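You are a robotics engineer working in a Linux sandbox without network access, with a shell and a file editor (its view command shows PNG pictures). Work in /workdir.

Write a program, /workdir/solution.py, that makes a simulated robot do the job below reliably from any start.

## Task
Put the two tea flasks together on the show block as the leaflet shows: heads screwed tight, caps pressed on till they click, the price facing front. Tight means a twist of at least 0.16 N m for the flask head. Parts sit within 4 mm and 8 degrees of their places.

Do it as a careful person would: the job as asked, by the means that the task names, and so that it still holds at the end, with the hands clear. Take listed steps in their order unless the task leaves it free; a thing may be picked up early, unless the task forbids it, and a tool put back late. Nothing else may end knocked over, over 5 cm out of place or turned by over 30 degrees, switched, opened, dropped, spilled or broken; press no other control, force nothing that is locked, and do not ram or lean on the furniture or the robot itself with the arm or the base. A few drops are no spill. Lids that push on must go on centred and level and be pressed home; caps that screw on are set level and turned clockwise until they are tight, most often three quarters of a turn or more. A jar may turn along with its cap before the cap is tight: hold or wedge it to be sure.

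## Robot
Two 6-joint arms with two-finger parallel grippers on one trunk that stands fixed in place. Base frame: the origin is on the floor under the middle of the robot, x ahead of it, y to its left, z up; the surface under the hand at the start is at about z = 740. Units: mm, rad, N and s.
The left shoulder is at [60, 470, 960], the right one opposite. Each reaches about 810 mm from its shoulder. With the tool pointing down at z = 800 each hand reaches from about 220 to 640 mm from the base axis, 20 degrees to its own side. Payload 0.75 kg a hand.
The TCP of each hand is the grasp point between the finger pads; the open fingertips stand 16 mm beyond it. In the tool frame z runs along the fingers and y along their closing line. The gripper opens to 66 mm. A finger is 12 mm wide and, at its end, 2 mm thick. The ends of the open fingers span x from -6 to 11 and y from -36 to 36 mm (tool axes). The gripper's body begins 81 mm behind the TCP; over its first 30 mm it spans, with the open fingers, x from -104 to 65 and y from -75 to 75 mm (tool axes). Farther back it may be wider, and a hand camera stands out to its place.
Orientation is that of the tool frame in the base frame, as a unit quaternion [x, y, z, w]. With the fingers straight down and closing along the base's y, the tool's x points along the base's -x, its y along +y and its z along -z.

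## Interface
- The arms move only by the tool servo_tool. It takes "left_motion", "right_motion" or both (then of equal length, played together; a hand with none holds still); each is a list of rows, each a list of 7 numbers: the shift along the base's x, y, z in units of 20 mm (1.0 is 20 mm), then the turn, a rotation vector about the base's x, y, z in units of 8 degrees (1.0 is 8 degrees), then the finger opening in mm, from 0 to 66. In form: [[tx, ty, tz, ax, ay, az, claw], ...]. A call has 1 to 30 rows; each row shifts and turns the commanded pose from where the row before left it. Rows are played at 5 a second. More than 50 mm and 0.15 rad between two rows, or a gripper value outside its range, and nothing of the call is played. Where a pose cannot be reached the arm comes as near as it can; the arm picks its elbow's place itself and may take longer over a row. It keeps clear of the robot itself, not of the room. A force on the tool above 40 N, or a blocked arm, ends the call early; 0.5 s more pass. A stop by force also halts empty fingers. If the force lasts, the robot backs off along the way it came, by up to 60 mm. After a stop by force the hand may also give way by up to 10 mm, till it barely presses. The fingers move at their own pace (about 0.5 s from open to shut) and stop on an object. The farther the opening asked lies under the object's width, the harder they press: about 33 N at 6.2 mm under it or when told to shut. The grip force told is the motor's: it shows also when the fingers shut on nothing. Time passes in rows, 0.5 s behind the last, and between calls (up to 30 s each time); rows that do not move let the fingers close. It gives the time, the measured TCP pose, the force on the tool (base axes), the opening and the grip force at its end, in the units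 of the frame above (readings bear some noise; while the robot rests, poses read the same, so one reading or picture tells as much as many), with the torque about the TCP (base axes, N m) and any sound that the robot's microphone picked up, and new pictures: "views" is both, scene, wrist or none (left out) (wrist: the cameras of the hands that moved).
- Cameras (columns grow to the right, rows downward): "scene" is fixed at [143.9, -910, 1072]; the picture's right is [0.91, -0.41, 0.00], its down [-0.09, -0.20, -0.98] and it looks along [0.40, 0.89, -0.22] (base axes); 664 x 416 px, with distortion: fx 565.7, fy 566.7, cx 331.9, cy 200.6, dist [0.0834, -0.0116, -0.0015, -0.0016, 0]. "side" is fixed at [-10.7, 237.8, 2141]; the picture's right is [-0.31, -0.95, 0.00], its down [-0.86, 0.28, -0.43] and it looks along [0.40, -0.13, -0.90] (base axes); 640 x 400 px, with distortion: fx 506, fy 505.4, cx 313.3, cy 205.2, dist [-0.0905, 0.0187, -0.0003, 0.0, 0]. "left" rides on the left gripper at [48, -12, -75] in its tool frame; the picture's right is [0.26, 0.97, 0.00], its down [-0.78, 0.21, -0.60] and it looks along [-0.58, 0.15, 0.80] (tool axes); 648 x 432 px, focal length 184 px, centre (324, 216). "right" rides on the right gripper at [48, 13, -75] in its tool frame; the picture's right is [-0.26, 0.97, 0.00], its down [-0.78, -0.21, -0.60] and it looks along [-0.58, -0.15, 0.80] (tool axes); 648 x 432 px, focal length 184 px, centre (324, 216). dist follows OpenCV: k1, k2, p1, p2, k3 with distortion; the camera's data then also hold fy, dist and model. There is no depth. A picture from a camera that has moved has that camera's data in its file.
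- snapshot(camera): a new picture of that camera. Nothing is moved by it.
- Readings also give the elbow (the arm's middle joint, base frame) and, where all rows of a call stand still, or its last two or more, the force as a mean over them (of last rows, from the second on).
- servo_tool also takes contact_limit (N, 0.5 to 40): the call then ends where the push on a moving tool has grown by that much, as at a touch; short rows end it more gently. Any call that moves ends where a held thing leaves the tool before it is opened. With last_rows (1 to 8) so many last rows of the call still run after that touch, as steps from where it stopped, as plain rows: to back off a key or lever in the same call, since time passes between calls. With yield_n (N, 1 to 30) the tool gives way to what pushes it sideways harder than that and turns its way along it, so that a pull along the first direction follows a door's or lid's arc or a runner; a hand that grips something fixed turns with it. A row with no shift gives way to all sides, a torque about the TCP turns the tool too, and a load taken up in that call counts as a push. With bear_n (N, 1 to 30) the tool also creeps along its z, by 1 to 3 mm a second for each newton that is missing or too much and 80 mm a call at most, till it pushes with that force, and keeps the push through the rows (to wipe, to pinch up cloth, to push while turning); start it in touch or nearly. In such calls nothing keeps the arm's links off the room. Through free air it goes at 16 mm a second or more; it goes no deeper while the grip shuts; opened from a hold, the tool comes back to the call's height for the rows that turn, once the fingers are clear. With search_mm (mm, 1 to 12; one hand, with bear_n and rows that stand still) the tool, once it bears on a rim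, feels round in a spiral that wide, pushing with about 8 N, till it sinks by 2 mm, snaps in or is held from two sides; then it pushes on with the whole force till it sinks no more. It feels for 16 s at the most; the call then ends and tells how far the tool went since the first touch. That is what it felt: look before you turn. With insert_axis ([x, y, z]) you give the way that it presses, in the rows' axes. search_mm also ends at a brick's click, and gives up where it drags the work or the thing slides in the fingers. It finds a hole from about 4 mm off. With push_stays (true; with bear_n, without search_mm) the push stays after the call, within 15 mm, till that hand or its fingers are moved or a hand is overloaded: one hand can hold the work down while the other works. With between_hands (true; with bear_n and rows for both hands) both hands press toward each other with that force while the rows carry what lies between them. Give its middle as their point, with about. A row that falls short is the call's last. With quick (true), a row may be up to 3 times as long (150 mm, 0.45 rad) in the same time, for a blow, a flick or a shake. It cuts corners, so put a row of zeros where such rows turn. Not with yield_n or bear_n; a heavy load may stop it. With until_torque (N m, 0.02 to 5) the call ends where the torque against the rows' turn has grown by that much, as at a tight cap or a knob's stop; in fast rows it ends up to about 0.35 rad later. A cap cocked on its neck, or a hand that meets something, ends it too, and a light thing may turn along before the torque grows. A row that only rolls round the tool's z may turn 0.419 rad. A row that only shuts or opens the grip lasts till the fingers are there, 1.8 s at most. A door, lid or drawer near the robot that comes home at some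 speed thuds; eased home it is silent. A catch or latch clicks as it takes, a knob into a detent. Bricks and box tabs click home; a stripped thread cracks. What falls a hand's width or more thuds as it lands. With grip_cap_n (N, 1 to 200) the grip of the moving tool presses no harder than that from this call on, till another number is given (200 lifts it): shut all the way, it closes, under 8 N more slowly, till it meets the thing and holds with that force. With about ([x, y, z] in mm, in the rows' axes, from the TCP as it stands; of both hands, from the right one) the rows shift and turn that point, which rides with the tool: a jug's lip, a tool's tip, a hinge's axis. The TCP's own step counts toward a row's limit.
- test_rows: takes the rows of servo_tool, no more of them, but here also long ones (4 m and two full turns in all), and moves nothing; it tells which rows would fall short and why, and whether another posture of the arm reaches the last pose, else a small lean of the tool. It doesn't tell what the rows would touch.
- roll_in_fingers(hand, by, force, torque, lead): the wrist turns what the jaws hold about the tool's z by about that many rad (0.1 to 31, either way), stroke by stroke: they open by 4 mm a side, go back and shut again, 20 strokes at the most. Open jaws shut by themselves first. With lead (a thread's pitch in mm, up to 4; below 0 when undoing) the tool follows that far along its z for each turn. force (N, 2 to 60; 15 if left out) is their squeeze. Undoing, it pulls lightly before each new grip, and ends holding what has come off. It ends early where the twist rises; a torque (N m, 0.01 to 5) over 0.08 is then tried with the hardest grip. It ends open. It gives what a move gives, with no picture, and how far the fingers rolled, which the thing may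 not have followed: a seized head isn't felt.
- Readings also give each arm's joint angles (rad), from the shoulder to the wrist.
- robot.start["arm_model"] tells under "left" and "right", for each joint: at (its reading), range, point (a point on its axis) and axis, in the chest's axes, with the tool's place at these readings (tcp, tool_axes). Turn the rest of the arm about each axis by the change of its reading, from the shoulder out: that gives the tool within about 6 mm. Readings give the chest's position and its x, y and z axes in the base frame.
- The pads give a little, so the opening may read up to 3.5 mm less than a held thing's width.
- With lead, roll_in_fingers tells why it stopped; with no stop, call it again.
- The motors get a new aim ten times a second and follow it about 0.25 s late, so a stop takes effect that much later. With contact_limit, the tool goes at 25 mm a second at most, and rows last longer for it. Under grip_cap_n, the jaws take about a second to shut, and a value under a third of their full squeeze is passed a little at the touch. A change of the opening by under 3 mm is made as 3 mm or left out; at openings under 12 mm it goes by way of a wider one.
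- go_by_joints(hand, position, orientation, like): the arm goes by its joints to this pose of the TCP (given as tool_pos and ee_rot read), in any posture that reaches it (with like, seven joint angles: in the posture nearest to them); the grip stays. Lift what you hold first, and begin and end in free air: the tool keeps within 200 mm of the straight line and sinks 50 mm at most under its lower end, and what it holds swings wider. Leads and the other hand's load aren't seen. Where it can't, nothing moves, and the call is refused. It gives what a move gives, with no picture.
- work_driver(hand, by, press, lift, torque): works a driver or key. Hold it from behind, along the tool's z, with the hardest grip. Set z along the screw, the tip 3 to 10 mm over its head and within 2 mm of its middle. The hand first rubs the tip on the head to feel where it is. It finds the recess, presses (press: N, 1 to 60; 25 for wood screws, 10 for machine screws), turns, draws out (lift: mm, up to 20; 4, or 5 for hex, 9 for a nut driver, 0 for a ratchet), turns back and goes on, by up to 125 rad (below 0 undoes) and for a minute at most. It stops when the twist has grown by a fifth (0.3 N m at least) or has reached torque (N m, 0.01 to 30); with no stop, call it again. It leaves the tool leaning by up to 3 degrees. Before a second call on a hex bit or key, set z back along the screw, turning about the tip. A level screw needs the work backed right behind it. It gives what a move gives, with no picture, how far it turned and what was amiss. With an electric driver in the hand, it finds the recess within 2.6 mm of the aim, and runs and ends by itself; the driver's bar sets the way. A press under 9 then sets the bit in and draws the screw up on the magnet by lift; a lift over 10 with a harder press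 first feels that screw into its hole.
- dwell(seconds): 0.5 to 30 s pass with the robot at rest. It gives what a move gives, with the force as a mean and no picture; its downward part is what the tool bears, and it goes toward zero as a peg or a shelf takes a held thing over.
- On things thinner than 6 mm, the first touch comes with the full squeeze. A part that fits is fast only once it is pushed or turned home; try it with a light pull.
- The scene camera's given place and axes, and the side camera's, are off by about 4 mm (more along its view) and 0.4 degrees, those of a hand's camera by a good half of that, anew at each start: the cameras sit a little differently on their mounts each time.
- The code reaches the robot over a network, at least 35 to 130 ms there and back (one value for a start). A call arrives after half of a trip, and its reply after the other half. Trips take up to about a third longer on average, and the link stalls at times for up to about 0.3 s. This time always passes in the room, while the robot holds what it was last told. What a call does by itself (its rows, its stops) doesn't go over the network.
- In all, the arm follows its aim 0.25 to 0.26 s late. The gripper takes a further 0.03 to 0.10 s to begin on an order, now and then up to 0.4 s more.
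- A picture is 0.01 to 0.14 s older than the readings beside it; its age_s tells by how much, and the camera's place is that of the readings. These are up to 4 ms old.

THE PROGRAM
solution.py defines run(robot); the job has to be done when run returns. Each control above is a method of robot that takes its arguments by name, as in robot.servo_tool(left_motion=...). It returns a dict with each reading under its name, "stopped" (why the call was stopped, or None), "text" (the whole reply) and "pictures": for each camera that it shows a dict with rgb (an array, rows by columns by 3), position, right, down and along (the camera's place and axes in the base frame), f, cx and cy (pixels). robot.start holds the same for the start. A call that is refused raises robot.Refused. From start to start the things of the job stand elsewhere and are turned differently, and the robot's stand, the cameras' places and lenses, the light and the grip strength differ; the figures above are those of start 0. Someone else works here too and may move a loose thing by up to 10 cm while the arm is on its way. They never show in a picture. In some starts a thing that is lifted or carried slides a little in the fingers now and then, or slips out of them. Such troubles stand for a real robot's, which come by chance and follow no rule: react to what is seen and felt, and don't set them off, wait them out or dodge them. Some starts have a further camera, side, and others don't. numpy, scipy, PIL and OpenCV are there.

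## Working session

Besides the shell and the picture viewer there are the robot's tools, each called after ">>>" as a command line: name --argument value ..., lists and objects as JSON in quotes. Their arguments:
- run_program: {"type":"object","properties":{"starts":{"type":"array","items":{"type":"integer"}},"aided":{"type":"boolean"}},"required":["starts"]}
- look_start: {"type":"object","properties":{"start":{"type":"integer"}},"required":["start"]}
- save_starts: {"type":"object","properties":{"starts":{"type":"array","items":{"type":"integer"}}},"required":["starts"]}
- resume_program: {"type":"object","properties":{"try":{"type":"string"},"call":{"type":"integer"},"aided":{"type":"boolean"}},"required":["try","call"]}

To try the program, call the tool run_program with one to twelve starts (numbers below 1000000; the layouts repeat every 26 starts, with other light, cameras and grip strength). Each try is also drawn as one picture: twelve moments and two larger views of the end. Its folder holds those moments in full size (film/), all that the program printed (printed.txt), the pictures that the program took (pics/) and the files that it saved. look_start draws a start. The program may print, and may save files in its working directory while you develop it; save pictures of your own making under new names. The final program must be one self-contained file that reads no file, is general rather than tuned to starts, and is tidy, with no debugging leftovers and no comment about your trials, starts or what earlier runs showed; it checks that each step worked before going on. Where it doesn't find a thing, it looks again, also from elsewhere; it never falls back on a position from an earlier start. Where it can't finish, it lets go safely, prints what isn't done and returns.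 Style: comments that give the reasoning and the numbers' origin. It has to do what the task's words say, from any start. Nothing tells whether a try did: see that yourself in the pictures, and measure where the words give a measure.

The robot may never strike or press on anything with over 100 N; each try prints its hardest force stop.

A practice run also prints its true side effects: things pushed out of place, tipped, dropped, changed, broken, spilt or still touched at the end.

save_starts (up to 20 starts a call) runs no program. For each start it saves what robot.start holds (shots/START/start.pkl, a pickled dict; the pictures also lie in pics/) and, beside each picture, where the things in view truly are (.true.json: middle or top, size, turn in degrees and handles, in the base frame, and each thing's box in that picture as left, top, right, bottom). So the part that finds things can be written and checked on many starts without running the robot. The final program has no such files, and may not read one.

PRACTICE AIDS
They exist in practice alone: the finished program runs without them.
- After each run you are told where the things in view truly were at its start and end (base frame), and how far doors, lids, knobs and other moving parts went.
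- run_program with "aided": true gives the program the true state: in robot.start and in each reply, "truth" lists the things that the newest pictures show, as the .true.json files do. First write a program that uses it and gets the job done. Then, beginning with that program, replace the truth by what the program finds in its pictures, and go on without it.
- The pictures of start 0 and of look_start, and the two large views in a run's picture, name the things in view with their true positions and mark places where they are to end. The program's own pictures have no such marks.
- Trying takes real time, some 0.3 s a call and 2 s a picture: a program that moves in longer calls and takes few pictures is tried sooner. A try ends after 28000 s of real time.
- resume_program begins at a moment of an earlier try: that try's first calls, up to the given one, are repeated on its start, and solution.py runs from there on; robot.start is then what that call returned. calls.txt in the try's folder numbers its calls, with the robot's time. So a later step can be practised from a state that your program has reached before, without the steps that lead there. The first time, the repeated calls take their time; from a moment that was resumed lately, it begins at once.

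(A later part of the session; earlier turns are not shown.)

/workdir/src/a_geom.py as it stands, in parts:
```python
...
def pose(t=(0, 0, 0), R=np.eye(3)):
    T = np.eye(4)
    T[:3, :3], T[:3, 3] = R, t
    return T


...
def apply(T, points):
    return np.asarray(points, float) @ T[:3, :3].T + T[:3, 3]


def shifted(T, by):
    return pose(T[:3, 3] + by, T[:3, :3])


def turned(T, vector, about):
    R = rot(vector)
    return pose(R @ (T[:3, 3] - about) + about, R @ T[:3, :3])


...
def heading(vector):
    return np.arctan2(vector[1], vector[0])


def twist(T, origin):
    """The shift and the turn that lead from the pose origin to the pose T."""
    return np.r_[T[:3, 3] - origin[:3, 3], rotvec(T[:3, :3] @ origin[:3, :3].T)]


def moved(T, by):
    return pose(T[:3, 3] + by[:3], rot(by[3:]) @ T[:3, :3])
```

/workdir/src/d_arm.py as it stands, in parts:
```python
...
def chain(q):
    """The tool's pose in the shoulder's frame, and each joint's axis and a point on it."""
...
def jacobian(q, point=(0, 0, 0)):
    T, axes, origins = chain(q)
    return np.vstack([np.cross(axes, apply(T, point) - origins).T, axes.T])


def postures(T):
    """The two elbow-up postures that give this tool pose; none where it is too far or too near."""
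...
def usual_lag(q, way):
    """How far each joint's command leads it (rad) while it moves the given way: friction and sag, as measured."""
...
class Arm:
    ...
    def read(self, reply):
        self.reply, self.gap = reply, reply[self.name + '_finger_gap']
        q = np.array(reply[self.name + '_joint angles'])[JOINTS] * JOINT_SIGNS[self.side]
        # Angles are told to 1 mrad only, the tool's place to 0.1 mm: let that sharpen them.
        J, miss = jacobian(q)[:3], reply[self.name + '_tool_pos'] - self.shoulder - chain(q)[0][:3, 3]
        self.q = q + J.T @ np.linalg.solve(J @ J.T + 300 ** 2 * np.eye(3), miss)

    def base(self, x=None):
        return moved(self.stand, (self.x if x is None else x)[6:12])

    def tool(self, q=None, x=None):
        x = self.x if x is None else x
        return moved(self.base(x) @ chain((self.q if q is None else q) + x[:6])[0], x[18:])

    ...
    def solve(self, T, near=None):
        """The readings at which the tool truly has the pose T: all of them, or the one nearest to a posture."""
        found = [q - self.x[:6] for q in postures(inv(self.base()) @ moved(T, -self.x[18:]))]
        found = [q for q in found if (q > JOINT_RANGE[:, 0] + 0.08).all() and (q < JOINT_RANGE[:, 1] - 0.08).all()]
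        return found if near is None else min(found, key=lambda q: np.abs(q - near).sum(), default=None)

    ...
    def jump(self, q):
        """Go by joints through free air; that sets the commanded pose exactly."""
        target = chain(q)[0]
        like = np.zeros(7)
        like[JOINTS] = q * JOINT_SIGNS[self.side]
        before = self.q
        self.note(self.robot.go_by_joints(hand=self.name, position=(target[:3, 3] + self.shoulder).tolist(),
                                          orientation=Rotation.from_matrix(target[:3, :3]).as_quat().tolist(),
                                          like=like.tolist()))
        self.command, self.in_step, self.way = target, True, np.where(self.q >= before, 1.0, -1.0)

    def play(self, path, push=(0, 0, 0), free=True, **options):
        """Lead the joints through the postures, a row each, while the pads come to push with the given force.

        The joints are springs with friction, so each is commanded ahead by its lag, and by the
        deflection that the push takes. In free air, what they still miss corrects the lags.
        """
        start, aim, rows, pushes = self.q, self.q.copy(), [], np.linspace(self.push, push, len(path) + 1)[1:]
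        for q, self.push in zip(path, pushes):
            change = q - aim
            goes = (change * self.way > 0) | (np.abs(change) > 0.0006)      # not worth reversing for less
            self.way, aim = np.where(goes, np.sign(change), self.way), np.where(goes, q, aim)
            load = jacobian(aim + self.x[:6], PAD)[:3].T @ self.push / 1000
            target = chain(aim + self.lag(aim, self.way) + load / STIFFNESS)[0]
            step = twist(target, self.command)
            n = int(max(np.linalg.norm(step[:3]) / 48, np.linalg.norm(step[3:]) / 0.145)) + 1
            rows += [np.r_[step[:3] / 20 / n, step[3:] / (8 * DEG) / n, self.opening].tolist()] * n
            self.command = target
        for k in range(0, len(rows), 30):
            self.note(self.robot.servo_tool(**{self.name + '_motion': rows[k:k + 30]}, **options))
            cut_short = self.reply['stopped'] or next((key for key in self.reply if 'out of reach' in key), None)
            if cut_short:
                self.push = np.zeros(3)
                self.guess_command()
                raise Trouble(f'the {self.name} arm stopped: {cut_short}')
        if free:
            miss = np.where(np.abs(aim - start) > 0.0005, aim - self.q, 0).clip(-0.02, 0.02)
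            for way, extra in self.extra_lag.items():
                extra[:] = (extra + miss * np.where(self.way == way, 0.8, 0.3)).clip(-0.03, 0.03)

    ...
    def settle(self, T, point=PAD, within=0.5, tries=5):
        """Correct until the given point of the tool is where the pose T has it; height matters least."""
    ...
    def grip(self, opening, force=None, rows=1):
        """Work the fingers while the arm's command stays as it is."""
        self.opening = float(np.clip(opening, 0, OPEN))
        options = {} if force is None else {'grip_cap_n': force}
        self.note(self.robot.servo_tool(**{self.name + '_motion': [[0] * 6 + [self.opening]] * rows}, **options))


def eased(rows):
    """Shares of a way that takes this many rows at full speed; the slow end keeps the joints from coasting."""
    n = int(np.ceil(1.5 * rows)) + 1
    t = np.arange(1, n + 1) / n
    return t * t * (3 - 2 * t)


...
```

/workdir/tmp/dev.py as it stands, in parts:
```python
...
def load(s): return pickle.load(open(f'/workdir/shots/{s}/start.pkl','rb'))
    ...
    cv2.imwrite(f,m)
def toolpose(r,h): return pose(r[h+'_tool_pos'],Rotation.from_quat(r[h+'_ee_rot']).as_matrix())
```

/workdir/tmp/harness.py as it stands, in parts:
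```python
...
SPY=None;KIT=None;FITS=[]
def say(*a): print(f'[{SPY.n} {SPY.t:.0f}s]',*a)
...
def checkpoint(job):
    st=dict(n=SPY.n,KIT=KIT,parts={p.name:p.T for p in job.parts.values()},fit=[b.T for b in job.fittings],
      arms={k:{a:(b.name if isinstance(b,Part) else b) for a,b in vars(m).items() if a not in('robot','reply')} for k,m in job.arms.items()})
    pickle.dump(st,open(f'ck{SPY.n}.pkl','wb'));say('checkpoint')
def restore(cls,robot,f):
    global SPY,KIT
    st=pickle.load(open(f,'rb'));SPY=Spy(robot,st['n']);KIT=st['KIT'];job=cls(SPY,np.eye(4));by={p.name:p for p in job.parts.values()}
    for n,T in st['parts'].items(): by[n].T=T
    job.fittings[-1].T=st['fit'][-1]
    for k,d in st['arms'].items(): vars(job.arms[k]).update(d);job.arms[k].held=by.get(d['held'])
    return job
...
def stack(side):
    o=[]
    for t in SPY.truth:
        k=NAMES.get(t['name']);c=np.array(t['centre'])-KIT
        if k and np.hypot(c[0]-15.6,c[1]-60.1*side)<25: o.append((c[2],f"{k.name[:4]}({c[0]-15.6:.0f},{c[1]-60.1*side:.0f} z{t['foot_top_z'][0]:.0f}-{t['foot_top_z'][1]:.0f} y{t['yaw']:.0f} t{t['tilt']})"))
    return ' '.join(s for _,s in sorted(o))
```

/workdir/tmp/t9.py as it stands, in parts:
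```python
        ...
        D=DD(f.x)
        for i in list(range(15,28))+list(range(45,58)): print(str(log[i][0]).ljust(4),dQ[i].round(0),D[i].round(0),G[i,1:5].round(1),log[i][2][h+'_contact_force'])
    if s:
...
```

>>> resume_program --try "012_start0" --call 243 --aided true

```text
start 0: the program ran to its end; ended at 467 s after 44 calls; force stops 0; side effects: fl head green is still touched; picture: runs/013_start0/film.png
truly, at the start (base frame, mm): flask boot middle [404.0, 378.0, 761.0], turned -73.0 degrees; tea flask middle [648.0, 217.0, 813.0], turned 51.0 degrees; tea strainer middle [561.0, 357.0, 773.0], turned 26.0 degrees; carry ring middle [484.0, 175.0, 759.0], turned 0.0 degrees; flask boot middle [323.0, -112.0, 753.0], turned 39.0 degrees; tea flask middle [634.0, -217.0, 813.0], turned 39.0 degrees; tea strainer middle [709.0, -303.0, 773.0], turned -123.0 degrees; carry ring middle [484.0, -175.0, 759.0], turned 0.0 degrees; price sign middle [428.0, 0.0, 772.0], turned -90.0 degrees; flask head middle [649.0, 393.0, 766.0], turned -23.0 degrees; spout cap middle [473.0, 370.0, 757.0], turned -90.0 degrees; flask head middle [659.0, -396.0, 766.0], turned 137.0 degrees; spout cap middle [473.0, -370.0, 757.0], turned -90.0 degrees
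truly, at the end (base frame, mm): flask boot middle [404.0, 378.0, 761.0], turned -73.0 degrees; tea flask middle [648.0, 217.0, 813.0], turned 51.0 degrees; tea strainer middle [561.0, 357.0, 773.0], turned 26.0 degrees; carry ring middle [484.0, 175.0, 759.0], turned 0.0 degrees; flask boot middle [590.0, -61.0, 773.0], turned -124.0 degrees; tea flask middle [589.0, -60.0, 829.0], turned 54.0 degrees; carry ring middle [593.0, -71.0, 879.0], turned -81.0 degrees; price sign middle [428.0, 0.0, 772.0], turned -90.0 degrees; flask head middle [649.0, 393.0, 766.0], turned -23.0 degrees; spout cap middle [473.0, 370.0, 757.0], turned -90.0 degrees; flask head middle [590.0, -61.0, 903.0], turned -8.0 degrees; spout cap middle [473.0, -370.0, 757.0], turned -90.0 degrees; show block middle [575.0, -1.0, 760.0], turned -90.0 degrees; blue kit board middle [553.0, 0.0, 750.0], turned -90.0 degrees; flask leaflet middle [833.0, 0.0, 873.0], turned -90.0 degrees
,-1 z764-894 y-124 t0) stra(-2,-1 z852-902 y92 t0) carr(-5,10 z876-882 y99 t0) head(-3,-1 z884-921 y174 t0) 
[265 430s] checkpoint
[266 432s] stroke 3.0 pos [-2.5 -0.3 -7.7] turn [-0.5  0.9 -0. ] [19.2 15.   2.3] [-3. 33.  1.] boot(-1,0 z760-786 y-48 t0) flas(-2,0 z764-895 y-156 t1) stra(-3,1 z852-903 y61 t1) carr(3,11 z876-884 y70 t1) head(-2,1 z883-921 y143 t1) 
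[267 434s] stroke 3.1 pos [-3.7  1.7 -8.2] turn [-0.1  0.7 -0.1] [-17.2 -17.1   5.6] [51.  5. 23.] boot(-2,0 z760-786 y-69 t0) flas(-3,1 z764-895 y174 t1) stra(-3,2 z852-902 y30 t1) carr(6,7 z876-884 y40 t1) head(-3,2 z883-921 y112 t1) 
[271 440s]   settle 1 [0.  0.3 0.1] [-0.  -0.1  0.1]
[271 440s] back pos [-0.  -0.3 -0.1] turn [ 0.   0.1 -0.1] [-6.  -3.4  2.3] [  7. -28. -13.] boot(-0,0 z760-786 y-71 t0) flas(-0,-1 z764-894 y174 t0) stra(-0,-1 z852-902 y30 t0) carr(9,5 z876-882 y39 t0) head(-0,-1 z884-921 y112 t0) 
[272 442s] checkpoint
[273 444s] stroke 4.0 pos [-1.4 -0.3 -0.4] turn [ 0.1  0.2 -0. ] [8.9 6.5 3.1] [25. 15.  1.] boot(-1,-1 z760-786 y-78 t0) flas(-2,-1 z764-894 y144 t1) stra(-3,0 z852-902 y0 t1) carr(7,2 z875-883 y9 t1) head(-3,0 z883-921 y82 t1) 
[274 446s] stroke 4.1 pos [-1.4  0.8 -0.6] turn [ 0.3  0.  -0.1] [-13.6 -14.8   8.6] [ 57. -17.  27.] boot(-2,-1 z760-786 y-91 t0) flas(-3,0 z763-894 y114 t0) stra(-3,1 z852-902 y-30 t0) carr(7,-3 z875-882 y-21 t0) head(-3,0 z883-921 y52 t0) 
[278 452s]   settle 1 [ 0.1 -0.  -0.4] [-0.   0.1 -0.4]
[278 452s] back pos [-0.1  0.   0.4] turn [ 0.  -0.1  0.4] [-16.5 -10.6   0.4] [-11.   2.  -1.] boot(-2,-1 z760-786 y-91 t0) flas(-2,-1 z764-894 y114 t0) stra(-3,0 z852-902 y-30 t0) carr(7,-4 z876-882 y-21 t0) head(-2,-1 z884-921 y53 t0) 
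[279 454s] checkpoint
[280 456s] stroke 5.0 pos [-0.1  0.1  0.2] turn [-0.3 -0.3  0.3] [11.9 10.1  4.3] [7. 8. 2.] boot(-2,-1 z760-786 y-95 t0) flas(-3,-1 z764-894 y84 t0) stra(-3,0 z852-902 y-60 t0) carr(4,-9 z875-882 y-51 t0) head(-3,-1 z883-920 y22 t0) 
[281 458s] stroke 5.1 pos [ 0.6 -0.9  0.2] turn [-0.3 -0.1  0.2] [-12.8 -14.7   9.8] [ 36. -19.  31.] boot(-2,-2 z760-786 y-123 t0) flas(-3,-2 z764-894 y54 t0) stra(-2,-1 z852-902 y-90 t0) carr(-1,-12 z875-882 y-81 t0) head(-3,-2 z883-920 y-8 t0) 
[286 465s]   settle 2 [-1.4  0.2 -4.8] [-0.4  0.6  0.2]
[286 465s] back pos [ 1.4 -0.2  4.8] turn [ 0.4 -0.6 -0.2] [26.3 18.1 -0.1] [-24.  26.   7.] boot(-1,-1 z760-786 y-124 t0) flas(-2,0 z764-894 y54 t0) stra(-2,1 z852-902 y-90 t0) carr(-0,-10 z876-882 y-81 t0) head(-2,0 z884-921 y-8 t0) 
[287 466s] checkpoint
```

```bash
cd /workdir; grep -v settle runs/013_start0/printed.txt | sed -e 's/stra([^)]*) //' | sed -e 's/\s\+/ /g'
```

```text
[244 396s] stroke 0.0 pos [ 0. -2.2 1.7] turn [-0. -0.2 0.2] [14.8 10.8 6.9] [ 3. 21. 0.] boot(-2,-3 z760-786 y9 t0) flas(-3,-4 z764-894 y3 t0) carr(-10,-12 z875-882 y-135 t0) head(-3,-4 z883-921 y-36 t0) 
[245 398s] stroke 0.1 pos [ 1.4 -0.9 1.6] turn [-0.2 -0.3 0.4] [-14. -15.4 9.4] [ 27. -12. 31.] boot(-2,-3 z760-786 y8 t0) flas(-3,-2 z764-894 y-4 t0) carr(-11,-9 z875-882 y-141 t0) head(-3,-2 z883-920 y-66 t0) 
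[250 405s] back pos [ 0.7 -2. -1. ] turn [-0.4 -0.1 0.1] [-22.6 -16.3 -2.1] [ 23. -22. -7.] boot(-2,-3 z760-786 y8 t0) flas(-3,-2 z764-894 y-5 t0) carr(-11,-9 z876-882 y-142 t0) head(-3,-2 z884-921 y-66 t0) 
[251 407s] checkpoint
[252 409s] stroke 1.0 pos [-0.6 -1.6 -1.2] turn [-0.4 -0.4 0.7] [17.7 13.2 6.2] [ 6. -12. 1.] boot(-3,-2 z760-786 y-2 t0) flas(-3,-2 z764-894 y-34 t0) carr(-13,-4 z875-882 y-171 t0) head(-3,-3 z883-921 y-96 t0) 
[253 411s] stroke 1.1 pos [ 1.4 -1.2 -1.3] turn [-0.6 -0.1 0.4] [ -9.6 -13. 9.7] [14. -9. 28.] boot(-2,-2 z760-786 y-15 t0) flas(-1,-2 z764-894 y-64 t0) carr(-11,2 z875-882 y159 t0) head(-1,-2 z883-920 y-126 t0) 
[256 416s] back pos [ 0.4 -0. -0.7] turn [-0.2 0.1 -0.1] [-23.8 -16. -2.1] [ 7. -31. -13.] boot(-2,-2 z760-786 y-15 t0) flas(-1,-1 z764-894 y-64 t0) carr(-12,3 z876-882 y159 t0) head(-1,-1 z884-921 y-126 t0) 
[257 417s] checkpoint
[258 419s] stroke 2.0 pos [-1.5 -1.2 -0.6] turn [-0.1 0.1 0.1] [5.2 2.7 3.8] [ 34. -19. 9.] boot(-3,-2 z760-786 y-33 t0) flas(-4,-2 z764-894 y-94 t0) carr(-11,6 z875-882 y129 t0) head(-4,-2 z883-920 y-156 t0) 
[259 421s] stroke 2.1 pos [-0.4 -0. -0.4] turn [-0.1 0.1 0.5] [-14.2 -16.4 8. ] [ 34. -14. 27.] boot(-3,-1 z760-786 y-48 t0) flas(-3,-1 z764-894 y-124 t0) carr(-5,10 z875-882 y99 t0) head(-3,-1 z883-920 y174 t0) 
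[264 428s] back pos [-3.9 -1.9 -8.8] turn [-0.8 0.8 0.2] [-1.5 -0.9 -8.3] [ 24. -19. -9.] boot(-3,-1 z760-786 y-48 t0) flas(-3,-1 z764-894 y-124 t0) carr(-5,10 z876-882 y99 t0) head(-3,-1 z884-921 y174 t0) 
[265 430s] checkpoint
[266 432s] stroke 3.0 pos [-2.5 -0.3 -7.7] turn [-0.5 0.9 -0. ] [19.2 15. 2.3] [-3. 33. 1.] boot(-1,0 z760-786 y-48 t0) flas(-2,0 z764-895 y-156 t1) carr(3,11 z876-884 y70 t1) head(-2,1 z883-921 y143 t1) 
[267 434s] stroke 3.1 pos [-3.7 1.7 -8.2] turn [-0.1 0.7 -0.1] [-17.2 -17.1 5.6] [51. 5. 23.] boot(-2,0 z760-786 y-69 t0) flas(-3,1 z764-895 y174 t1) carr(6,7 z876-884 y40 t1) head(-3,2 z883-921 y112 t1) 
[271 440s] back pos [-0. -0.3 -0.1] turn [ 0. 0.1 -0.1] [-6. -3.4 2.3] [ 7. -28. -13.] boot(-0,0 z760-786 y-71 t0) flas(-0,-1 z764-894 y174 t0) carr(9,5 z876-882 y39 t0) head(-0,-1 z884-921 y112 t0) 
[272 442s] checkpoint
[273 444s] stroke 4.0 pos [-1.4 -0.3 -0.4] turn [ 0.1 0.2 -0. ] [8.9 6.5 3.1] [25. 15. 1.] boot(-1,-1 z760-786 y-78 t0) flas(-2,-1 z764-894 y144 t1) carr(7,2 z875-883 y9 t1) head(-3,0 z883-921 y82 t1) 
[274 446s] stroke 4.1 pos [-1.4 0.8 -0.6] turn [ 0.3 0. -0.1] [-13.6 -14.8 8.6] [ 57. -17. 27.] boot(-2,-1 z760-786 y-91 t0) flas(-3,0 z763-894 y114 t0) carr(7,-3 z875-882 y-21 t0) head(-3,0 z883-921 y52 t0) 
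[278 452s] back pos [-0.1 0. 0.4] turn [ 0. -0.1 0.4] [-16.5 -10.6 0.4] [-11. 2. -1.] boot(-2,-1 z760-786 y-91 t0) flas(-2,-1 z764-894 y114 t0) carr(7,-4 z876-882 y-21 t0) head(-2,-1 z884-921 y53 t0) 
[279 454s] checkpoint
[280 456s] stroke 5.0 pos [-0.1 0.1 0.2] turn [-0.3 -0.3 0.3] [11.9 10.1 4.3] [7. 8. 2.] boot(-2,-1 z760-786 y-95 t0) flas(-3,-1 z764-894 y84 t0) carr(4,-9 z875-882 y-51 t0) head(-3,-1 z883-920 y22 t0) 
[281 458s] stroke 5.1 pos [ 0.6 -0.9 0.2] turn [-0.3 -0.1 0.2] [-12.8 -14.7 9.8] [ 36. -19. 31.] boot(-2,-2 z760-786 y-123 t0) flas(-3,-2 z764-894 y54 t0) carr(-1,-12 z875-882 y-81 t0) head(-3,-2 z883-920 y-8 t0) 
[286 465s] back pos [ 1.4 -0.2 4.8] turn [ 0.4 -0.6 -0.2] [26.3 18.1 -0.1] [-24. 26. 7.] boot(-1,-1 z760-786 y-124 t0) flas(-2,0 z764-894 y54 t0) carr(-0,-10 z876-882 y-81 t0) head(-2,0 z884-921 y-8 t0) 
[287 466s] checkpoint
```

```bash
cd /workdir; cat > tmp/t13.py <<'E'
exec(open('/workdir/tmp/dev.py').read())
np.set_printoptions(precision=1,suppress=True,linewidth=200)
def replay(runs,name='right'):
    side=1 if name=='left' else -1; sh=SHOULDER*[1,side,1]; cmd=None; out=[]; qp=None
    for run,last in runs:
        for n,call,k,r in pickle.load(open(f'/workdir/runs/{run}/log.pkl','rb')):
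            if n>last: break
            if call=='go_by_joints' and k['hand']==name: cmd=pose(np.array(k['position'])-sh,Rotation.from_quat(k['orientation']).as_matrix()); path=[cmd]
            elif call=='servo_tool' and name+'_motion' in k:
                path=[]
                for row in k[name+'_motion']: cmd=moved(cmd,np.r_[np.array(row[:3])*20,np.array(row[3:6])*8*DEG]); path.append(cmd)
            else: continue
            q=np.array(r[name+'_joint angles'])[JOINTS]*JOINT_SIGNS[side]
            J,miss=jacobian(q)[:3],r[name+'_tool_pos']-sh-chain(q)[0][:3,3]; q=q+J.T@np.linalg.solve(J@J.T+300**2*np.eye(3),miss)
            qs=[];ref=q
            for T in path[::-1]:
                ref=min(postures(T),key=lambda p:np.abs(p-ref).sum()); qs.append(ref)
            out.append(dict(n=n,q=q,qc=np.array(qs[::-1]),t=r['time_s'],gap=r[name+'_finger_gap'],F=np.array(r[name+'_contact_force']),M=np.array(r[name+'_torque'])))
    return out
WRIST_REACH=640
if __name__=='__main__':
    o=replay([('010_start0',129),('011_start0',148),('012_start0',243),('013_start0',999)])
    for a,b in zip(o,o[1:]):
        if int(sys.argv[1])<=b['n']<=int(sys.argv[2]):
            print(b['n'],len(b['qc']),'gap',b['gap'],'q',b['q'].round(2)[[1,2,3,4]],'dq',(b['q']-a['q'])*1000,'lag',(b['qc'][-1]-b['q'])*1000,'| pred1 %.1f %.1f'%(usual_lag(b['q'],np.ones(6))[1]*1000,usual_lag(b['q'],-np.ones(6))[1]*1000))
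E
python3 tmp/t13.py 244 287; python3 tmp/t13.py 20 80;  python3 -c "
import pickle
l=pickle.load(open('runs/013_start0/log.pkl','rb'))
print([t for t in l[-1][3]['truth'] if 'head' in t['name'] or 'block' in t['name']])"
```

```text
244 7 gap 50.7 q [ 0.8  0.9 -0.1  0.8] dq [ 100.3 -114.6  218.6 -412.  -241.   753. ] lag [  7.2 -26.7  16.9  -9.4   2.5  14.9] | pred1 -8.4 -54.4
245 7 gap 50.7 q [ 0.9  0.8 -0.5  1. ] dq [ 102.9  106.5 -199.3 -415.   226.8  764. ] lag [ 6.1 12.5 11.5  6.8  8.  14.4] | pred1 -9.1 -55.9
246 2 gap 50.7 q [ 0.9  0.8 -0.5  1. ] dq [ 0.7  2.5 -5.1 -2.3  3.2  5. ] lag [  5.4 -19.    5.7  -1.2  -3.8   9.4] | pred1 -9.1 -56.0
247 1 gap 65.5 q [ 0.9  0.8 -0.5  1. ] dq [ 3.8  0.2 -0.1 -1.8  1.7  7. ] lag [  1.6 -19.1   5.8   0.7  -5.5   2.4] | pred1 -9.1 -56.0
248 13 gap 65.5 q [0.9 0.8 0.3 1. ] dq [ -205.9    -9.2    19.5   829.    -11.9 -1532. ] lag [ -0.1 -10.5 -13.8   4.3   4.8  -1.2] | pred1 -9.0 -55.8
249 2 gap 65.5 q [0.9 0.8 0.3 1. ] dq [ -2.8   8.9 -14.6   2.1   4.9  -9. ] lag [  2.5 -12.6 -12.4  -4.9   8.    7.7] | pred1 -9.1 -56.0
250 2 gap 65.5 q [0.9 0.8 0.3 1. ] dq [ 0.7  0.7 -3.3 -9.1  9.4  7. ] lag [  5.9 -13.3 -10.8   2.    2.8   7.6] | pred1 -9.1 -56.0
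251 3 gap 50.7 q [0.9 0.7 0.3 1. ] dq [  1.1   5.3 -10.8  -2.7   6.5   4. ] lag [  4.8 -18.5   0.1   4.6  -3.7   3.6] | pred1 -9.1 -56.0
252 7 gap 50.7 q [ 0.8  1.  -0.1  0.8] dq [ 101.2 -111.6  216.3 -402.2 -244.8  747. ] lag [  6.9 -27.6   9.1  -4.9  10.   23.4] | pred1 -8.4 -54.5
253 7 gap 50.7 q [ 0.9  0.8 -0.5  1. ] dq [ 101.4  111.1 -209.7 -413.1  237.6  768. ] lag [ 7.4 11.2  5.5  9.4 10.3 18.9] | pred1 -9.1 -56.0
254 2 gap 50.7 q [ 0.9  0.8 -0.5  1. ] dq [  0.8  -8.9  16.5  -4.2 -10.5  12. ] lag [  6.6 -61.1   3.6   1.2  -3.1   6.9] | pred1 -9.1 -55.9
255 1 gap 65.8 q [ 0.9  0.8 -0.5  1. ] dq [ 3.2 -1.   0.5  2.2  0.   5. ] lag [  3.3 -60.1   3.1  -0.9  -3.2   1.9] | pred1 -9.1 -55.9
256 13 gap 65.8 q [0.9 0.7 0.3 1. ] dq [ -205.5     8.2   -18.4   822.1    11.  -1529. ] lag [  0.1 -16.6  -4.1   9.5  -0.3  -5.7] | pred1 -9.1 -56.0
257 3 gap 50.4 q [0.9 0.7 0.3 1. ] dq [-1.3  3.4 -6.9  3.1  5.  -3. ] lag [  1.5 -20.    2.8   6.4  -5.3  -2.7] | pred1 -9.1 -56.1
258 7 gap 50.4 q [ 0.8  0.9 -0.1  0.8] dq [ 102.9 -112.9  214.8 -411.1 -236.2  762. ] lag [  5.3 -28.8  14.3  -2.8   1.9   6.8] | pred1 -8.4 -54.5
259 7 gap 50.4 q [ 0.9  0.8 -0.5  1. ] dq [ 100.9  103.4 -195.5 -405.2  224.3  754. ] lag [ 6.2 15.6 -0.1  3.6 13.5 16.3] | pred1 -9.1 -55.9
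260 2 gap 50.4 q [ 0.9  0.8 -0.5  1. ] dq [ 2.4  1.7 -3.6 -6.8  4.4  9. ] lag [  3.8 -15.   -7.4  -6.6   0.5   7.3] | pred1 -9.1 -56.0
261 1 gap 66.1 q [ 0.9  0.7 -0.5  1. ] dq [-0.1  2.4 -9.1  0.9  5.2 -2. ] lag [  3.9 -17.4   1.7  -7.6  -4.7   9.3] | pred1 -9.1 -56.0
262 13 gap 66.1 q [0.9 0.8 0.3 1. ] dq [ -206.7    -4.4     9.2   830.9    -5.  -1530. ] lag [  1.8 -13.6  -7.6   0.9  -1.2   0.2] | pred1 -9.1 -55.9
263 2 gap 66.1 q [0.9 0.8 0.3 1. ] dq [  1.8   3.2  -3.9  -5.1 -10.    7. ] lag [  5.6 -15.1  -5.4  -3.2  -5.1   5. ] | pred1 -9.1 -56.0
264 2 gap 66.1 q [0.9 0.8 0.3 1. ] dq [ 1.  -0.3 23.1 -4.8  7.3 -6. ] lag [  4.7 -66.3  -4.9  -0.7   2.6   2.4] | pred1 -9.1 -56.0
265 3 gap 50.4 q [0.9 0.8 0.3 1. ] dq [ 0.7 -1.6 -2.2 -4.3  0.1  0. ] lag [  3.9 -64.7  -2.7   3.6   2.6   2.4] | pred1 -9.1 -55.9
266 7 gap 50.4 q [ 0.8  0.9 -0.1  0.8] dq [ 101.7  -88.3  170.  -404.9 -215.2  772. ] lag [  3.8 -45.1  10.1  -6.8  -2.7   3.7] | pred1 -8.5 -54.7
267 7 gap 50.4 q [ 0.9  0.8 -0.5  1. ] dq [ 104.7   95.5 -176.8 -408.1  211.4  771. ] lag [  1.    8.2 -13.1   2.5  17.3  -3.7] | pred1 -9.1 -56.0
268 2 gap 50.4 q [ 0.9  0.8 -0.5  1. ] dq [ -1.8  -0.1 -17.   -7.   14.   -5. ] lag [ -1.5 -71.8  -7.   -7.6  -5.2  -3.7] | pred1 -9.1 -56.0
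269 1 gap 66.1 q [ 0.9  0.7 -0.5  1. ] dq [ -1.6 -15.7  -2.2  -6.9  -5.4  -2. ] lag [  0.  -56.1  -4.8  -0.6   0.1  -1.7] | pred1 -9.0 -55.8
270 13 gap 66.1 q [0.9 0.8 0.3 1. ] dq [ -203.8     8.7     2.1   832.1    -3.6 -1529. ] lag [  0.1 -14.3  -7.1   3.1   2.2  -1.5] | pred1 -9.1 -55.9
271 2 gap 66.1 q [0.9 0.8 0.3 1. ] dq [-1.9 -0.   6.5  2.1 -0.5 -3. ] lag [  1.1 -13.6   0.1   1.8   2.8  -1. ] | pred1 -9.1 -55.9
272 3 gap 51.0 q [0.9 0.8 0.3 1. ] dq [-0.5  0.5 -1.9 -0.2  5.8 -2. ] lag [  1.6 -14.1   2.    1.9  -3.    1. ] | pred1 -9.1 -56.0
273 7 gap 51.0 q [ 0.8  0.9 -0.1  0.8] dq [ 103.4 -103.2  197.6 -410.  -232.4  768. ] lag [  5.2 -30.3   1.8  -8.9   7.9   4.8] | pred1 -8.4 -54.5
274 7 gap 51.0 q [ 0.9  0.8 -0.5  1. ] dq [ 103.2   98.8 -185.3 -412.   219.8  770. ] lag [ 3.8 20.4 -9.7  4.3 19.5 -1.7] | pred1 -9.1 -55.9
275 2 gap 51.0 q [ 0.9  0.8 -0.5  1. ] dq [ 1.1  2.9 -6.5 -3.1  6.1  0. ] lag [ -1.9 -11.4 -14.   -9.7   4.8  -8.3] | pred1 -9.1 -55.9
276 1 gap 65.8 q [ 0.9  0.8 -0.5  1. ] dq [-3.6  0.1 -0.2 -4.1  2.8 -9. ] lag [  1.7 -11.5 -13.9  -5.5   2.    0.7] | pred1 -9.1 -55.9
277 13 gap 65.8 q [0.9 0.8 0.3 1. ] dq [ -202.8    -2.1    -0.    824.     -2.  -1525. ] lag [  0.8  -9.9 -14.    6.3   2.4  -3.1] | pred1 -9.1 -55.9
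278 2 gap 65.8 q [0.9 0.8 0.3 1. ] dq [ -0.9   4.9  -8.4   7.3   3.8 -11. ] lag [  1.6 -11.6 -10.    2.4  -1.3   6.2] | pred1 -9.1 -56.0
279 3 gap 50.7 q [0.9 0.7 0.3 1. ] dq [-0.3  5.  -7.2 -0.  -3.7  2. ] lag [  2.  -16.6  -2.8   2.4   2.4   4.2] | pred1 -9.1 -56.0
280 7 gap 50.7 q [ 0.8  0.9 -0.1  0.8] dq [ 104.3 -105.8  199.6 -419.2 -224.9  768. ] lag [  4.2 -33.1   9.   -1.4   6.   11.8] | pred1 -8.4 -54.5
281 7 gap 50.7 q [ 0.9  0.8 -0.5  1. ] dq [  99.7  100.3 -189.4 -408.1  226.9  763. ] lag [ 6.3 17.6  0.2  8.  10.5 12.3] | pred1 -9.1 -56.0
282 2 gap 50.7 q [ 0.9  0.8 -0.5  1. ] dq [ 1.5  4.2 -6.8 -3.8  0.1  7. ] lag [  4.7 -15.5  -3.8  -1.5  -6.9   5.3] | pred1 -9.1 -56.0
283 1 gap 65.5 q [ 0.9  0.7 -0.5  1. ] dq [ 0.4 -0.  -0.2  0.1 -0.2  3. ] lag [  4.3 -15.5  -3.6  -1.5  -6.7   2.3] | pred1 -9.1 -56.0
284 13 gap 65.5 q [0.9 0.8 0.3 1. ] dq [ -202.4    -4.9     5.1   821.9     0.1 -1522. ] lag [ -1.6 -11.2  -8.8   9.1   0.4  -7.7] | pred1 -9.1 -56.0
285 2 gap 65.5 q [0.9 0.8 0.3 1. ] dq [ -4.7   6.4  -1.3   9.1   0.  -19. ] lag [  1.1 -17.3   3.2   4.9  -9.    1.6] | pred1 -9.1 -56.0
286 3 gap 65.5 q [0.9 0.8 0.3 1. ] dq [  1.1 -15.4   8.3  -2.   -9.9   5. ] lag [  6.5 -55.4  -2.8  -0.8  -0.6   7.9] | pred1 -9.0 -55.8
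287 3 gap 50.4 q [0.9 0.8 0.3 1. ] dq [ 0.3 -1.3  0.6  0.   0.3  0. ] lag [  6.2 -54.1  -3.4  -0.8  -0.9   7.9] | pred1 -9.0 -55.8
20 13 gap 66.1 q [-0.1  2.  -0.1  1.1] dq [ -398.   -373.3   434.9   -99.5  -179.9 -1061. ] lag [ -0.8 -33.2   5.9  -2.8  -7.4  -4.2] | pred1 0.9 -34.5
21 21 gap 66.1 q [ 0.4  2.2  0.3 -0.2] dq [  569.1   439.9   232.5   403.1 -1301.9  -456. ] lag [  1.9  -0.5   3.9 -19.1 -10.2  16.1] | pred1 -4.6 -46.2
23 3 gap 66.1 q [ 0.4  2.2  0.3 -0.2] dq [ -4.    3.4   4.5 -23.   -9.2  25. ] lag [ -5.1  -2.9   3.3 -13.   -4.5  15.9] | pred1 -4.6 -46.3
24 2 gap 66.1 q [ 0.4  2.2  0.2 -0.2] dq [ -6.9  -5.5  -3.5 -19.   -2.2  15. ] lag [ -1.1 -40.8 -11.9   1.9   3.8   0.9] | pred1 -4.5 -46.2
25 3 gap 66.1 q [ 0.4  2.2  0.2 -0.2] dq [ 0.1  2.9  4.7 -4.  10.9 -3. ] lag [ 5.3 -0.7  2.1  6.2 -0.4 -0.1] | pred1 -4.6 -46.3
26 2 gap 66.1 q [ 0.4  2.2  0.2 -0.2] dq [ 2.1  3.7 -4.7  6.   2.1  2. ] lag [  5.8  -3.7 -10.5  14.6  -8.6 -11.9] | pred1 -4.6 -46.4
27 6 gap 66.1 q [ 0.5  2.2  0.2 -0.3] dq [  4.4  85.7  -6.  -59.9 -82.   76. ] lag [  2.4  -4.1  -9.2 -20.6  -8.4  21.5] | pred1 -5.5 -48.3
29 3 gap 66.1 q [ 0.5  2.2  0.2 -0.3] dq [ -2.7   9.   -0.  -29.  -16.   28. ] lag [ -0.4  -0.7   5.8 -12.3 -11.6  11.6] | pred1 -5.6 -48.5
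30 2 gap 66.1 q [ 0.5  2.2  0.1 -0.3] dq [  0.3   3.4   2.3 -14.   -4.8 -19. ] lag [ 4.  -1.3  5.1 -2.  -9.4  4.7] | pred1 -5.7 -48.6
31 3 gap 66.1 q [ 0.5  2.2  0.2 -0.3] dq [ 3.3  1.6  2.1 31.  -2.  16. ] lag [  1.3  -2.8   3.  -13.7   1.4  12.4] | pred1 -5.7 -48.7
32 3 gap 66.1 q [ 0.5  2.2  0.1 -0.3] dq [ -5.4  -8.9  -2.1 -34.9  12.    2. ] lag [  1.6 -36.1  -9.5   3.6  -7.8  -5.1] | pred1 -5.6 -48.5
33 2 gap 66.1 q [ 0.5  2.2  0.1 -0.3] dq [ -0.3   7.7  -1.8   4.   -9.9 -11. ] lag [ 5.8  0.5 -8.1  5.3 -9.8  1. ] | pred1 -5.7 -48.6
34 3 gap 57.7 q [ 0.5  2.2  0.1 -0.3] dq [ -1.7   4.8  -3.3 -13.   -2.2  11. ] lag [  7.5  -4.3  -4.8  18.3  -7.6 -10. ] | pred1 -5.7 -48.7
35 7 gap 57.7 q [ 0.4  2.2  0.2 -0.2] dq [  3.4 -94.3  10.6  79.1  78.2 -81. ] lag [  1.7 -40.    3.3  16.3   2.8 -14.2] | pred1 -4.7 -46.6
37 29 gap 57.7 q [ 0.9  1.1 -0.   0.4] dq [ -316.3   485.9 -1101.2  -255.1   637.    154. ] lag [ -2.7 -10.6   6.7  15.2  -9.8 -14.7] | pred1 -9.0 -55.8
38 4 gap 57.7 q [ 0.9  1.1 -0.   0.4] dq [ -4.4  27.2   1.6   5.2 -27.1  -9. ] lag [ -2.  -10.4   8.7  15.7 -18.4 -13.4] | pred1 -9.2 -56.1
40 3 gap 57.7 q [ 0.9  1.1 -0.   0.3] dq [ -2.    2.    3.2   8.9 -23.1 -10. ] lag [ -1.5  -9.9  10.2   7.3 -19.3  -7.2] | pred1 -9.2 -56.1
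42 2 gap 57.7 q [ 0.9  1.1 -0.   0.3] dq [  3.3   0.7   7.3  -9.  -13.9  14. ] lag [  2.  -10.6   5.1  -0.2  -5.6   7.2] | pred1 -9.2 -56.2
43 2 gap 57.7 q [ 0.9  1.1 -0.   0.3] dq [ -3.4   1.2   0.1  -3.   12.2 -20. ] lag [ -0.5 -53.  -13.8  -2.    1.8   8.3] | pred1 -9.2 -56.2
44 3 gap 57.7 q [ 0.9  1.1 -0.1  0.3] dq [ 1.3 -0.7 -2.5 -7.   4.8 30. ] lag [  3.2 -54.1 -15.1   2.6  -2.3   0.5] | pred1 -9.2 -56.2
45 3 gap 57.7 q [ 0.9  1.1 -0.   0.4] dq [  0.2  -0.9 -11.3  12.    2.2 -17. ] lag [  3.4 -54.4  -5.6  -0.7 -15.2   5.6] | pred1 -9.2 -56.1
46 3 gap 57.7 q [ 0.9  1.1 -0.   0.3] dq [  0.3  -0.6  13.4  -7.  -12.2   8. ] lag [  3.  -54.2   2.3  -1.7  -7.8   0.9] | pred1 -9.2 -56.1
47 7 gap 57.7 q [ 0.9  1.1 -0.   0.3] dq [ -0.1  24.4  -7.3  11.  -18.1 -14. ] lag [ 3.2 -7.1 -9.2 -7.6 -9.9 10. ] | pred1 -9.3 -56.4
48 1 gap 65.5 q [ 0.9  1.1 -0.   0.3] dq [-0.2  4.2 -6.1 -0.   2.4  2. ] lag [  3.4 -11.3  -3.1  -7.6 -12.3   8. ] | pred1 -9.3 -56.5
49 7 gap 65.5 q [ 0.9  1.1 -0.   0.4] dq [  2.3 -52.9   6.7 -13.   53.9  11. ] lag [  0.9 -58.3   0.3   2.9  -1.7  -0.2] | pred1 -9.0 -55.8
51 16 gap 65.5 q [0.6 1.3 0.  0.6] dq [-259.3 -263.8  113.7   55.8  244.8 -105. ] lag [ -0.8  -6.    7.6   5.2 -13.   -0.7] | pred1 -7.0 -51.5
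53 3 gap 65.5 q [0.6 1.3 0.  0.6] dq [-0.9  5.1  4.8  9.2  3.1 -5. ] lag [-0.9 -8.3  5.4 -0.7  0.8  1.2] | pred1 -7.1 -51.6
54 12 gap 65.5 q [0.7 1.3 0.  0.5] dq [  -0.5   82.9   49.5    8.9 -135.9  -18. ] lag [ -0.9 -11.1  10.5  13.1  -8.5 -11.9] | pred1 -7.8 -53.1
56 3 gap 65.5 q [0.7 1.3 0.1 0.5] dq [ -0.8   4.9   2.6  21.2  -2.2 -26. ] lag [ -0.5 -10.5  12.6   5.8 -12.3   0.8] | pred1 -7.8 -53.2
57 2 gap 65.5 q [0.7 1.3 0.1 0.5] dq [-0.6  1.6  3.7 -4.1 -7.1  7. ] lag [ -0.3 -12.   11.3   3.5  -7.8   1.7] | pred1 -7.8 -53.2
58 2 gap 65.5 q [0.7 1.3 0.  0.5] dq [ 2.6 -0.   0.  -2.2  7.   5. ] lag [  1.5 -56.1  -6.2   5.2  -1.9  -0.9] | pred1 -7.8 -53.2
59 2 gap 65.5 q [0.7 1.3 0.1 0.5] dq [ -3.9  -0.9  -8.   20.1   0.4 -15. ] lag [  1.  -56.4   1.3 -11.6 -13.1  12.3] | pred1 -7.8 -53.2
60 3 gap 65.5 q [0.7 1.3 0.1 0.5] dq [ 0.1 -2.3 13.3 -6.  -9.3  1. ] lag [  4.8 -54.6   7.5 -13.3  -6.6  15.6] | pred1 -7.8 -53.2
61 3 gap 51.0 q [0.7 1.3 0.1 0.5] dq [  2.1  -0.8   0.1 -10.1   4.2  12. ] lag [  2.7 -53.8   7.4  -3.2 -10.8   3.6] | pred1 -7.8 -53.2
62 7 gap 51.0 q [0.7 1.3 0.  0.6] dq [  3.8 -42.5 -11.5 -35.   66.   34. ] lag [  0.7 -58.6 -12.7   8.1   1.9  -2.1] | pred1 -7.4 -52.4
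64 13 gap 51.0 q [ 0.8  0.9 -0.1  0.8] dq [ 255.3  143.5 -402.   -67.8  253.1  139. ] lag [  4.3 -16.3  -4.5  -1.7  -5.2  -0.6] | pred1 -8.5 -54.8
65 5 gap 51.0 q [ 0.8  0.9 -0.1  0.8] dq [  3.1   9.5  38.1  -7.2 -52.5   9. ] lag [  1.3 -11.9   4.6   3.4  -9.3  -4.8] | pred1 -8.6 -54.9
67 3 gap 51.0 q [ 0.8  0.9 -0.1  0.8] dq [ -2.8  16.6 -13.4  -3.7   5.3 -17. ] lag [  0.5 -17.6  -3.4  -0.4  -6.3   2.6] | pred1 -8.7 -55.2
68 2 gap 51.0 q [ 0.8  0.9 -0.1  0.8] dq [-0.1 -0.3 -0.2  2.  -0.   0. ] lag [ -0.  -66.4   9.4   3.1 -12.2   2.1] | pred1 -8.7 -55.2
69 2 gap 51.0 q [ 0.8  0.9 -0.1  0.8] dq [-0.6 -3.5  3.3  4.9 -4.9  5. ] lag [  0.1 -66.5   8.8   2.1  -9.1   0.9] | pred1 -8.7 -55.1
70 2 gap 51.0 q [ 0.8  0.9 -0.1  0.8] dq [-0.  -3.9  6.8 -0.   3.2  0. ] lag [  0.1 -63.4   2.    2.1  -6.3   1. ] | pred1 -8.7 -55.1
71 2 gap 51.0 q [ 0.8  0.9 -0.1  0.8] dq [-1.  -0.1 -0.4 -0.  -1.3 -2. ] lag [  1.1 -14.4  -9.3   2.1  -4.9   3. ] | pred1 -8.7 -55.1
73 2 gap 51.0 q [ 0.8  0.9 -0.1  0.8] dq [ 1.1  1.5 -6.4  0.  -6.7  2. ] lag [  3.9 -14.4  -6.    2.1  -4.4   2.5] | pred1 -8.7 -55.1
74 2 gap 51.0 q [ 0.8  0.9 -0.1  0.8] dq [ 0.2  1.8  5.1 -1.   3.1  3. ] lag [  3.7 -15.7   4.5   0.   -2.3   0.8] | pred1 -8.7 -55.1
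75 2 gap 51.0 q [ 0.8  0.9 -0.1  0.8] dq [ 1.4  0.  -5.3 -4.1  3.8  2. ] lag [  2.5 -64.5  -5.1   1.8  -4.2  -0.3] | pred1 -8.7 -55.1
76 2 gap 51.0 q [ 0.8  0.9 -0.1  0.8] dq [-1.  -3.3  1.5  2.2 -2.3  0. ] lag [ -0.5 -62.1   6.5  -0.6  -4.4  -3.1] | pred1 -8.7 -55.1
77 2 gap 51.0 q [ 0.8  0.9 -0.1  0.8] dq [-0.4  0.7  3.6 -2.1  0.3 -2. ] lag [ -0.7 -13.8   3.5   2.3  -3.1  -3.8] | pred1 -8.7 -55.1
78 12 gap 51.0 q [ 0.9  1.  -0.1  0.7] dq [ -1.6  30.6  33.6   3.9 -70.2 -10. ] lag [ 0.6 -9.3  2.   0.  -2.   1.2] | pred1 -8.9 -55.5
79 1 gap 65.8 q [ 0.9  1.  -0.1  0.7] dq [ 0.1  0.4  0.2 -4.   0.1  0. ] lag [ 0.5 -9.7  1.8  4.  -2.1  1.2] | pred1 -8.9 -55.5
80 13 gap 65.8 q [ 0.8  0.9 -0.1  0.8] dq [ -0.2 -57.6 -98.3  -7.1 153.9  -2. ] lag [ -0.4 -65.3  -0.7   4.   -3.3   7.6] | pred1 -8.5 -54.7
[{'name': 'flask head', 'centre': [649.0, 393.0, 766.0], 'size': [52.0, 52.0, 37.0], 'yaw': -23.0, 'tilt': 0, 'foot_top_z': [748.0, 785.0]}, {'name': 'flask head', 'centre': [590.0, -61.0, 903.0], 'size': [52.0, 52.0, 37.0], 'yaw': -8.0, 'tilt': 1, 'foot_top_z': [884.0, 921.0]}, {'name': 'show block', 'centre': [575.0, -1.0, 760.0], 'size': [230.0, 125.0, 24.0], 'yaw': -90.0, 'tilt': 0, 'foot_top_z': [748.0, 772.0]}]
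```

```bash
cd /workdir; cat > solution.py <<'E'
exec(open('/workdir/tmp/harness.py').read())
def arc(arm,T,about,angle,q=None,step=4*DEG):
    q=arm.q if q is None else q; path=[]
    for s in eased(abs(angle)/step):
        q=arm.solve(turned(T,s*angle*EZ,about),q); path.append(q)
    return path
@guarded
def run(robot):
    job=restore(Hands,robot,'/workdir/runs/013_start0/ck251.pkl')
    arm=job.arms[-1]; P=lambda k:job.parts[k,-1]
    F=lambda:(np.array(arm.reply['right_contact_force']),np.array(arm.reply['right_torque'])*100)
    flask=P(FLASK); head=P(HEAD)
    for e in arm.extra_lag.values(): e[:]=0
    aim=lambda h: shifted(flask.T,h*EZ)@inv(arm.in_hand)
    def rep(tag,T):
        say(tag,'pos',apply(arm.tool(),PAD)-apply(T,PAD),'turn',twist(arm.tool(),T)[3:]/DEG,*F(),stack(-1), arm.heard,[(t['centre'],t['yaw']) for t in SPY.truth if t['name']=='show block'])
    T=aim(120); c=flask.T[:3,3]
    az=heading(T[:3,2]); mid=heading(c-arm.base()[:3,3])
    A=turned(T,(mid+30*DEG-az)*EZ,c); B=turned(A,-60*DEG*EZ,c); T=A
    for k,N in enumerate((10,15,20,25)):
        push=(0,0,-N)
        arm.play([arm.solve(T,arm.q)]*5,push,free=False); rep(f'press {N}',T)
        for j in range(3):
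            m=-20*DEG
            arm.play(arc(arm,T,c,m,step=6*DEG),push,free=False); T=turned(T,m*EZ,c); rep(f'stroke {N}.{j}',T)
        arm.play([arm.solve(T,arm.q)]*4,free=False); rep('unpress',T); arm.grip(66); arm.held=None
        arm.play(arc(arm,T,c,60*DEG,step=8*DEG)); T=A
        arm.settle(T,tries=4); rep('back',T)
        arm.grip(0,30,rows=3); checkpoint(job)
E
```

```text
(no output)
```

>>> resume_program --try "013_start0" --call 251 --aided true

```text
start 0: the program ran to its end; ended at 441 s after 21 calls; force stops 1, the hardest at 40 N; side effects: fl head green is still touched; picture: runs/014_start0/film.png
truly, at the start (base frame, mm): flask boot middle [404.0, 378.0, 761.0], turned -73.0 degrees; tea flask middle [648.0, 217.0, 813.0], turned 51.0 degrees; tea strainer middle [561.0, 357.0, 773.0], turned 26.0 degrees; carry ring middle [484.0, 175.0, 759.0], turned 0.0 degrees; flask boot middle [323.0, -112.0, 753.0], turned 39.0 degrees; tea flask middle [634.0, -217.0, 813.0], turned 39.0 degrees; tea strainer middle [709.0, -303.0, 773.0], turned -123.0 degrees; carry ring middle [484.0, -175.0, 759.0], turned 0.0 degrees; price sign middle [428.0, 0.0, 772.0], turned -90.0 degrees; flask head middle [649.0, 393.0, 766.0], turned -23.0 degrees; spout cap middle [473.0, 370.0, 757.0], turned -90.0 degrees; flask head middle [659.0, -396.0, 766.0], turned 137.0 degrees; spout cap middle [473.0, -370.0, 757.0], turned -90.0 degrees
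truly, at the end (base frame, mm): flask boot middle [404.0, 378.0, 761.0], turned -73.0 degrees; tea flask middle [648.0, 217.0, 813.0], turned 51.0 degrees; tea strainer middle [561.0, 357.0, 773.0], turned 26.0 degrees; carry ring middle [484.0, 175.0, 759.0], turned 0.0 degrees; flask boot middle [589.0, -62.0, 773.0], turned -37.0 degrees; tea flask middle [587.0, -64.0, 830.0], turned -111.0 degrees; carry ring middle [582.0, -56.0, 880.0], turned 111.0 degrees; price sign middle [428.0, 0.0, 772.0], turned -90.0 degrees; flask head middle [649.0, 393.0, 766.0], turned -23.0 degrees; spout cap middle [473.0, 370.0, 757.0], turned -90.0 degrees; flask head middle [585.0, -66.0, 903.0], turned 174.0 degrees; spout cap middle [473.0, -370.0, 757.0], turned -90.0 degrees; show block middle [574.0, -2.0, 760.0], turned -91.0 degrees; blue kit board middle [553.0, 0.0, 750.0], turned -90.0 degrees; flask leaflet middle [833.0, 0.0, 873.0], turned -90.0 degrees
press 15 pos [ 1.3 -0.3 -0.1] turn [-0.4 -0.5 -0.2] [11.1  7.8 35.3] [ 18. 102.  11.] boot(-2,-2 z760-786 y-12 t0) flas(-1,-1 z763-894 y-58 t0) carr(-11,2 z875-882 y165 t0) head(-1,0 z883-920 y-126 t0)  [([574.0, -2.0, 760.0], -91.0)]
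[265 428s] stroke 15.0 pos [-1.6 -4.2 -0.1] turn [-1.1 -0.2  0.7] [15.6  9.6 23.9] [30. 13. 16.] boot(-2,-3 z760-786 y-18 t0) flas(-3,-4 z763-894 y-71 t0) carr(-13,1 z875-882 y152 t0) head(-3,-4 z883-920 y-145 t0)  [([574.0, -2.0, 760.0], -91.0)]
[266 430s] stroke 15.1 pos [-0.5 -2.3 -0.3] turn [-0.5  0.2  0.7] [-19.4 -19.9  26.2] [ 37. -22.  21.] boot(-2,-2 z760-786 y-35 t0) flas(-3,-3 z763-894 y-90 t0) carr(-10,5 z875-882 y133 t0) head(-2,-3 z883-920 y-164 t0)  [([574.0, -2.0, 760.0], -91.0)]
[267 432s] stroke 15.2 pos [-1.  -2.1 -0.3] turn [-0.1  0.6  0.5] [-18.  -22.   26.4] [ 40. -25.  37.] boot(-3,-2 z760-786 y-36 t0) flas(-3,-3 z763-894 y-110 t0) carr(-7,7 z875-882 y113 t0) head(-3,-3 z883-920 y176 t0)  [([574.0, -2.0, 760.0], -91.0)]
[268 433s] unpress pos [ 0.4 -0.   0.3] turn [-0.2 -0.2  0.1] [-20.5 -22.4  -1. ] [ 8. 15. 16.] boot(-2,-2 z760-786 y-36 t0) flas(-1,-1 z764-894 y-110 t0) carr(-5,9 z875-883 y113 t0) head(-1,0 z883-921 y175 t0)  [([574.0, -2.0, 760.0], -91.0)]
[270 438s]   settle 0 [ 0.2 -0.3  0.4] [-0.2  0.2  0.1]
[270 438s] back pos [-0.2  0.3 -0.4] turn [ 0.2 -0.2 -0.1] [-22.9 -14.8  -1.5] [  6. -31. -11.] boot(-2,-2 z760-786 y-36 t0) flas(-1,-1 z764-894 y-110 t0) carr(-5,9 z876-882 y112 t0) head(-1,-1 z883-921 y175 t0)  [([574.0, -2.0, 760.0], -91.0)]
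[271 439s] checkpoint
   ! 272 servo_tool stopped in row 5 (right hand): the force on the tool passed its limit at 40 N (the readings are from after the stop); the commanded pose is now the measured one [('stops so far', '1, the hardest at 40 N'), ('stopped in row 5 (right hand)', 'the force on the tool passed its limit at 40 N (the readings are from after the stop); the commanded pose is now the measured one')]
Traceback (most recent call last):
  File "<string>", line 80, in run
  File "solution.py", line 22, in run
    arm.play([arm.solve(T,arm.q)]*5,push,free=False); rep(f'press {N}',T)
    ~~~~~~~~^^^^^^^^^^^^^^^^^^^^^^^^^^^^^^^^^^^^^^^^
  File "/workdir/src/d_arm.py", line 243, in play
    raise Trouble(f'the {self.name} arm stopped: {cut_short}')
<run_path>.Trouble: the right arm stopped: stopped in row 5 (right hand): the force on the tool passed its limit at 40 N (the readings are from after the stop); the commanded pose is now the measured one
```

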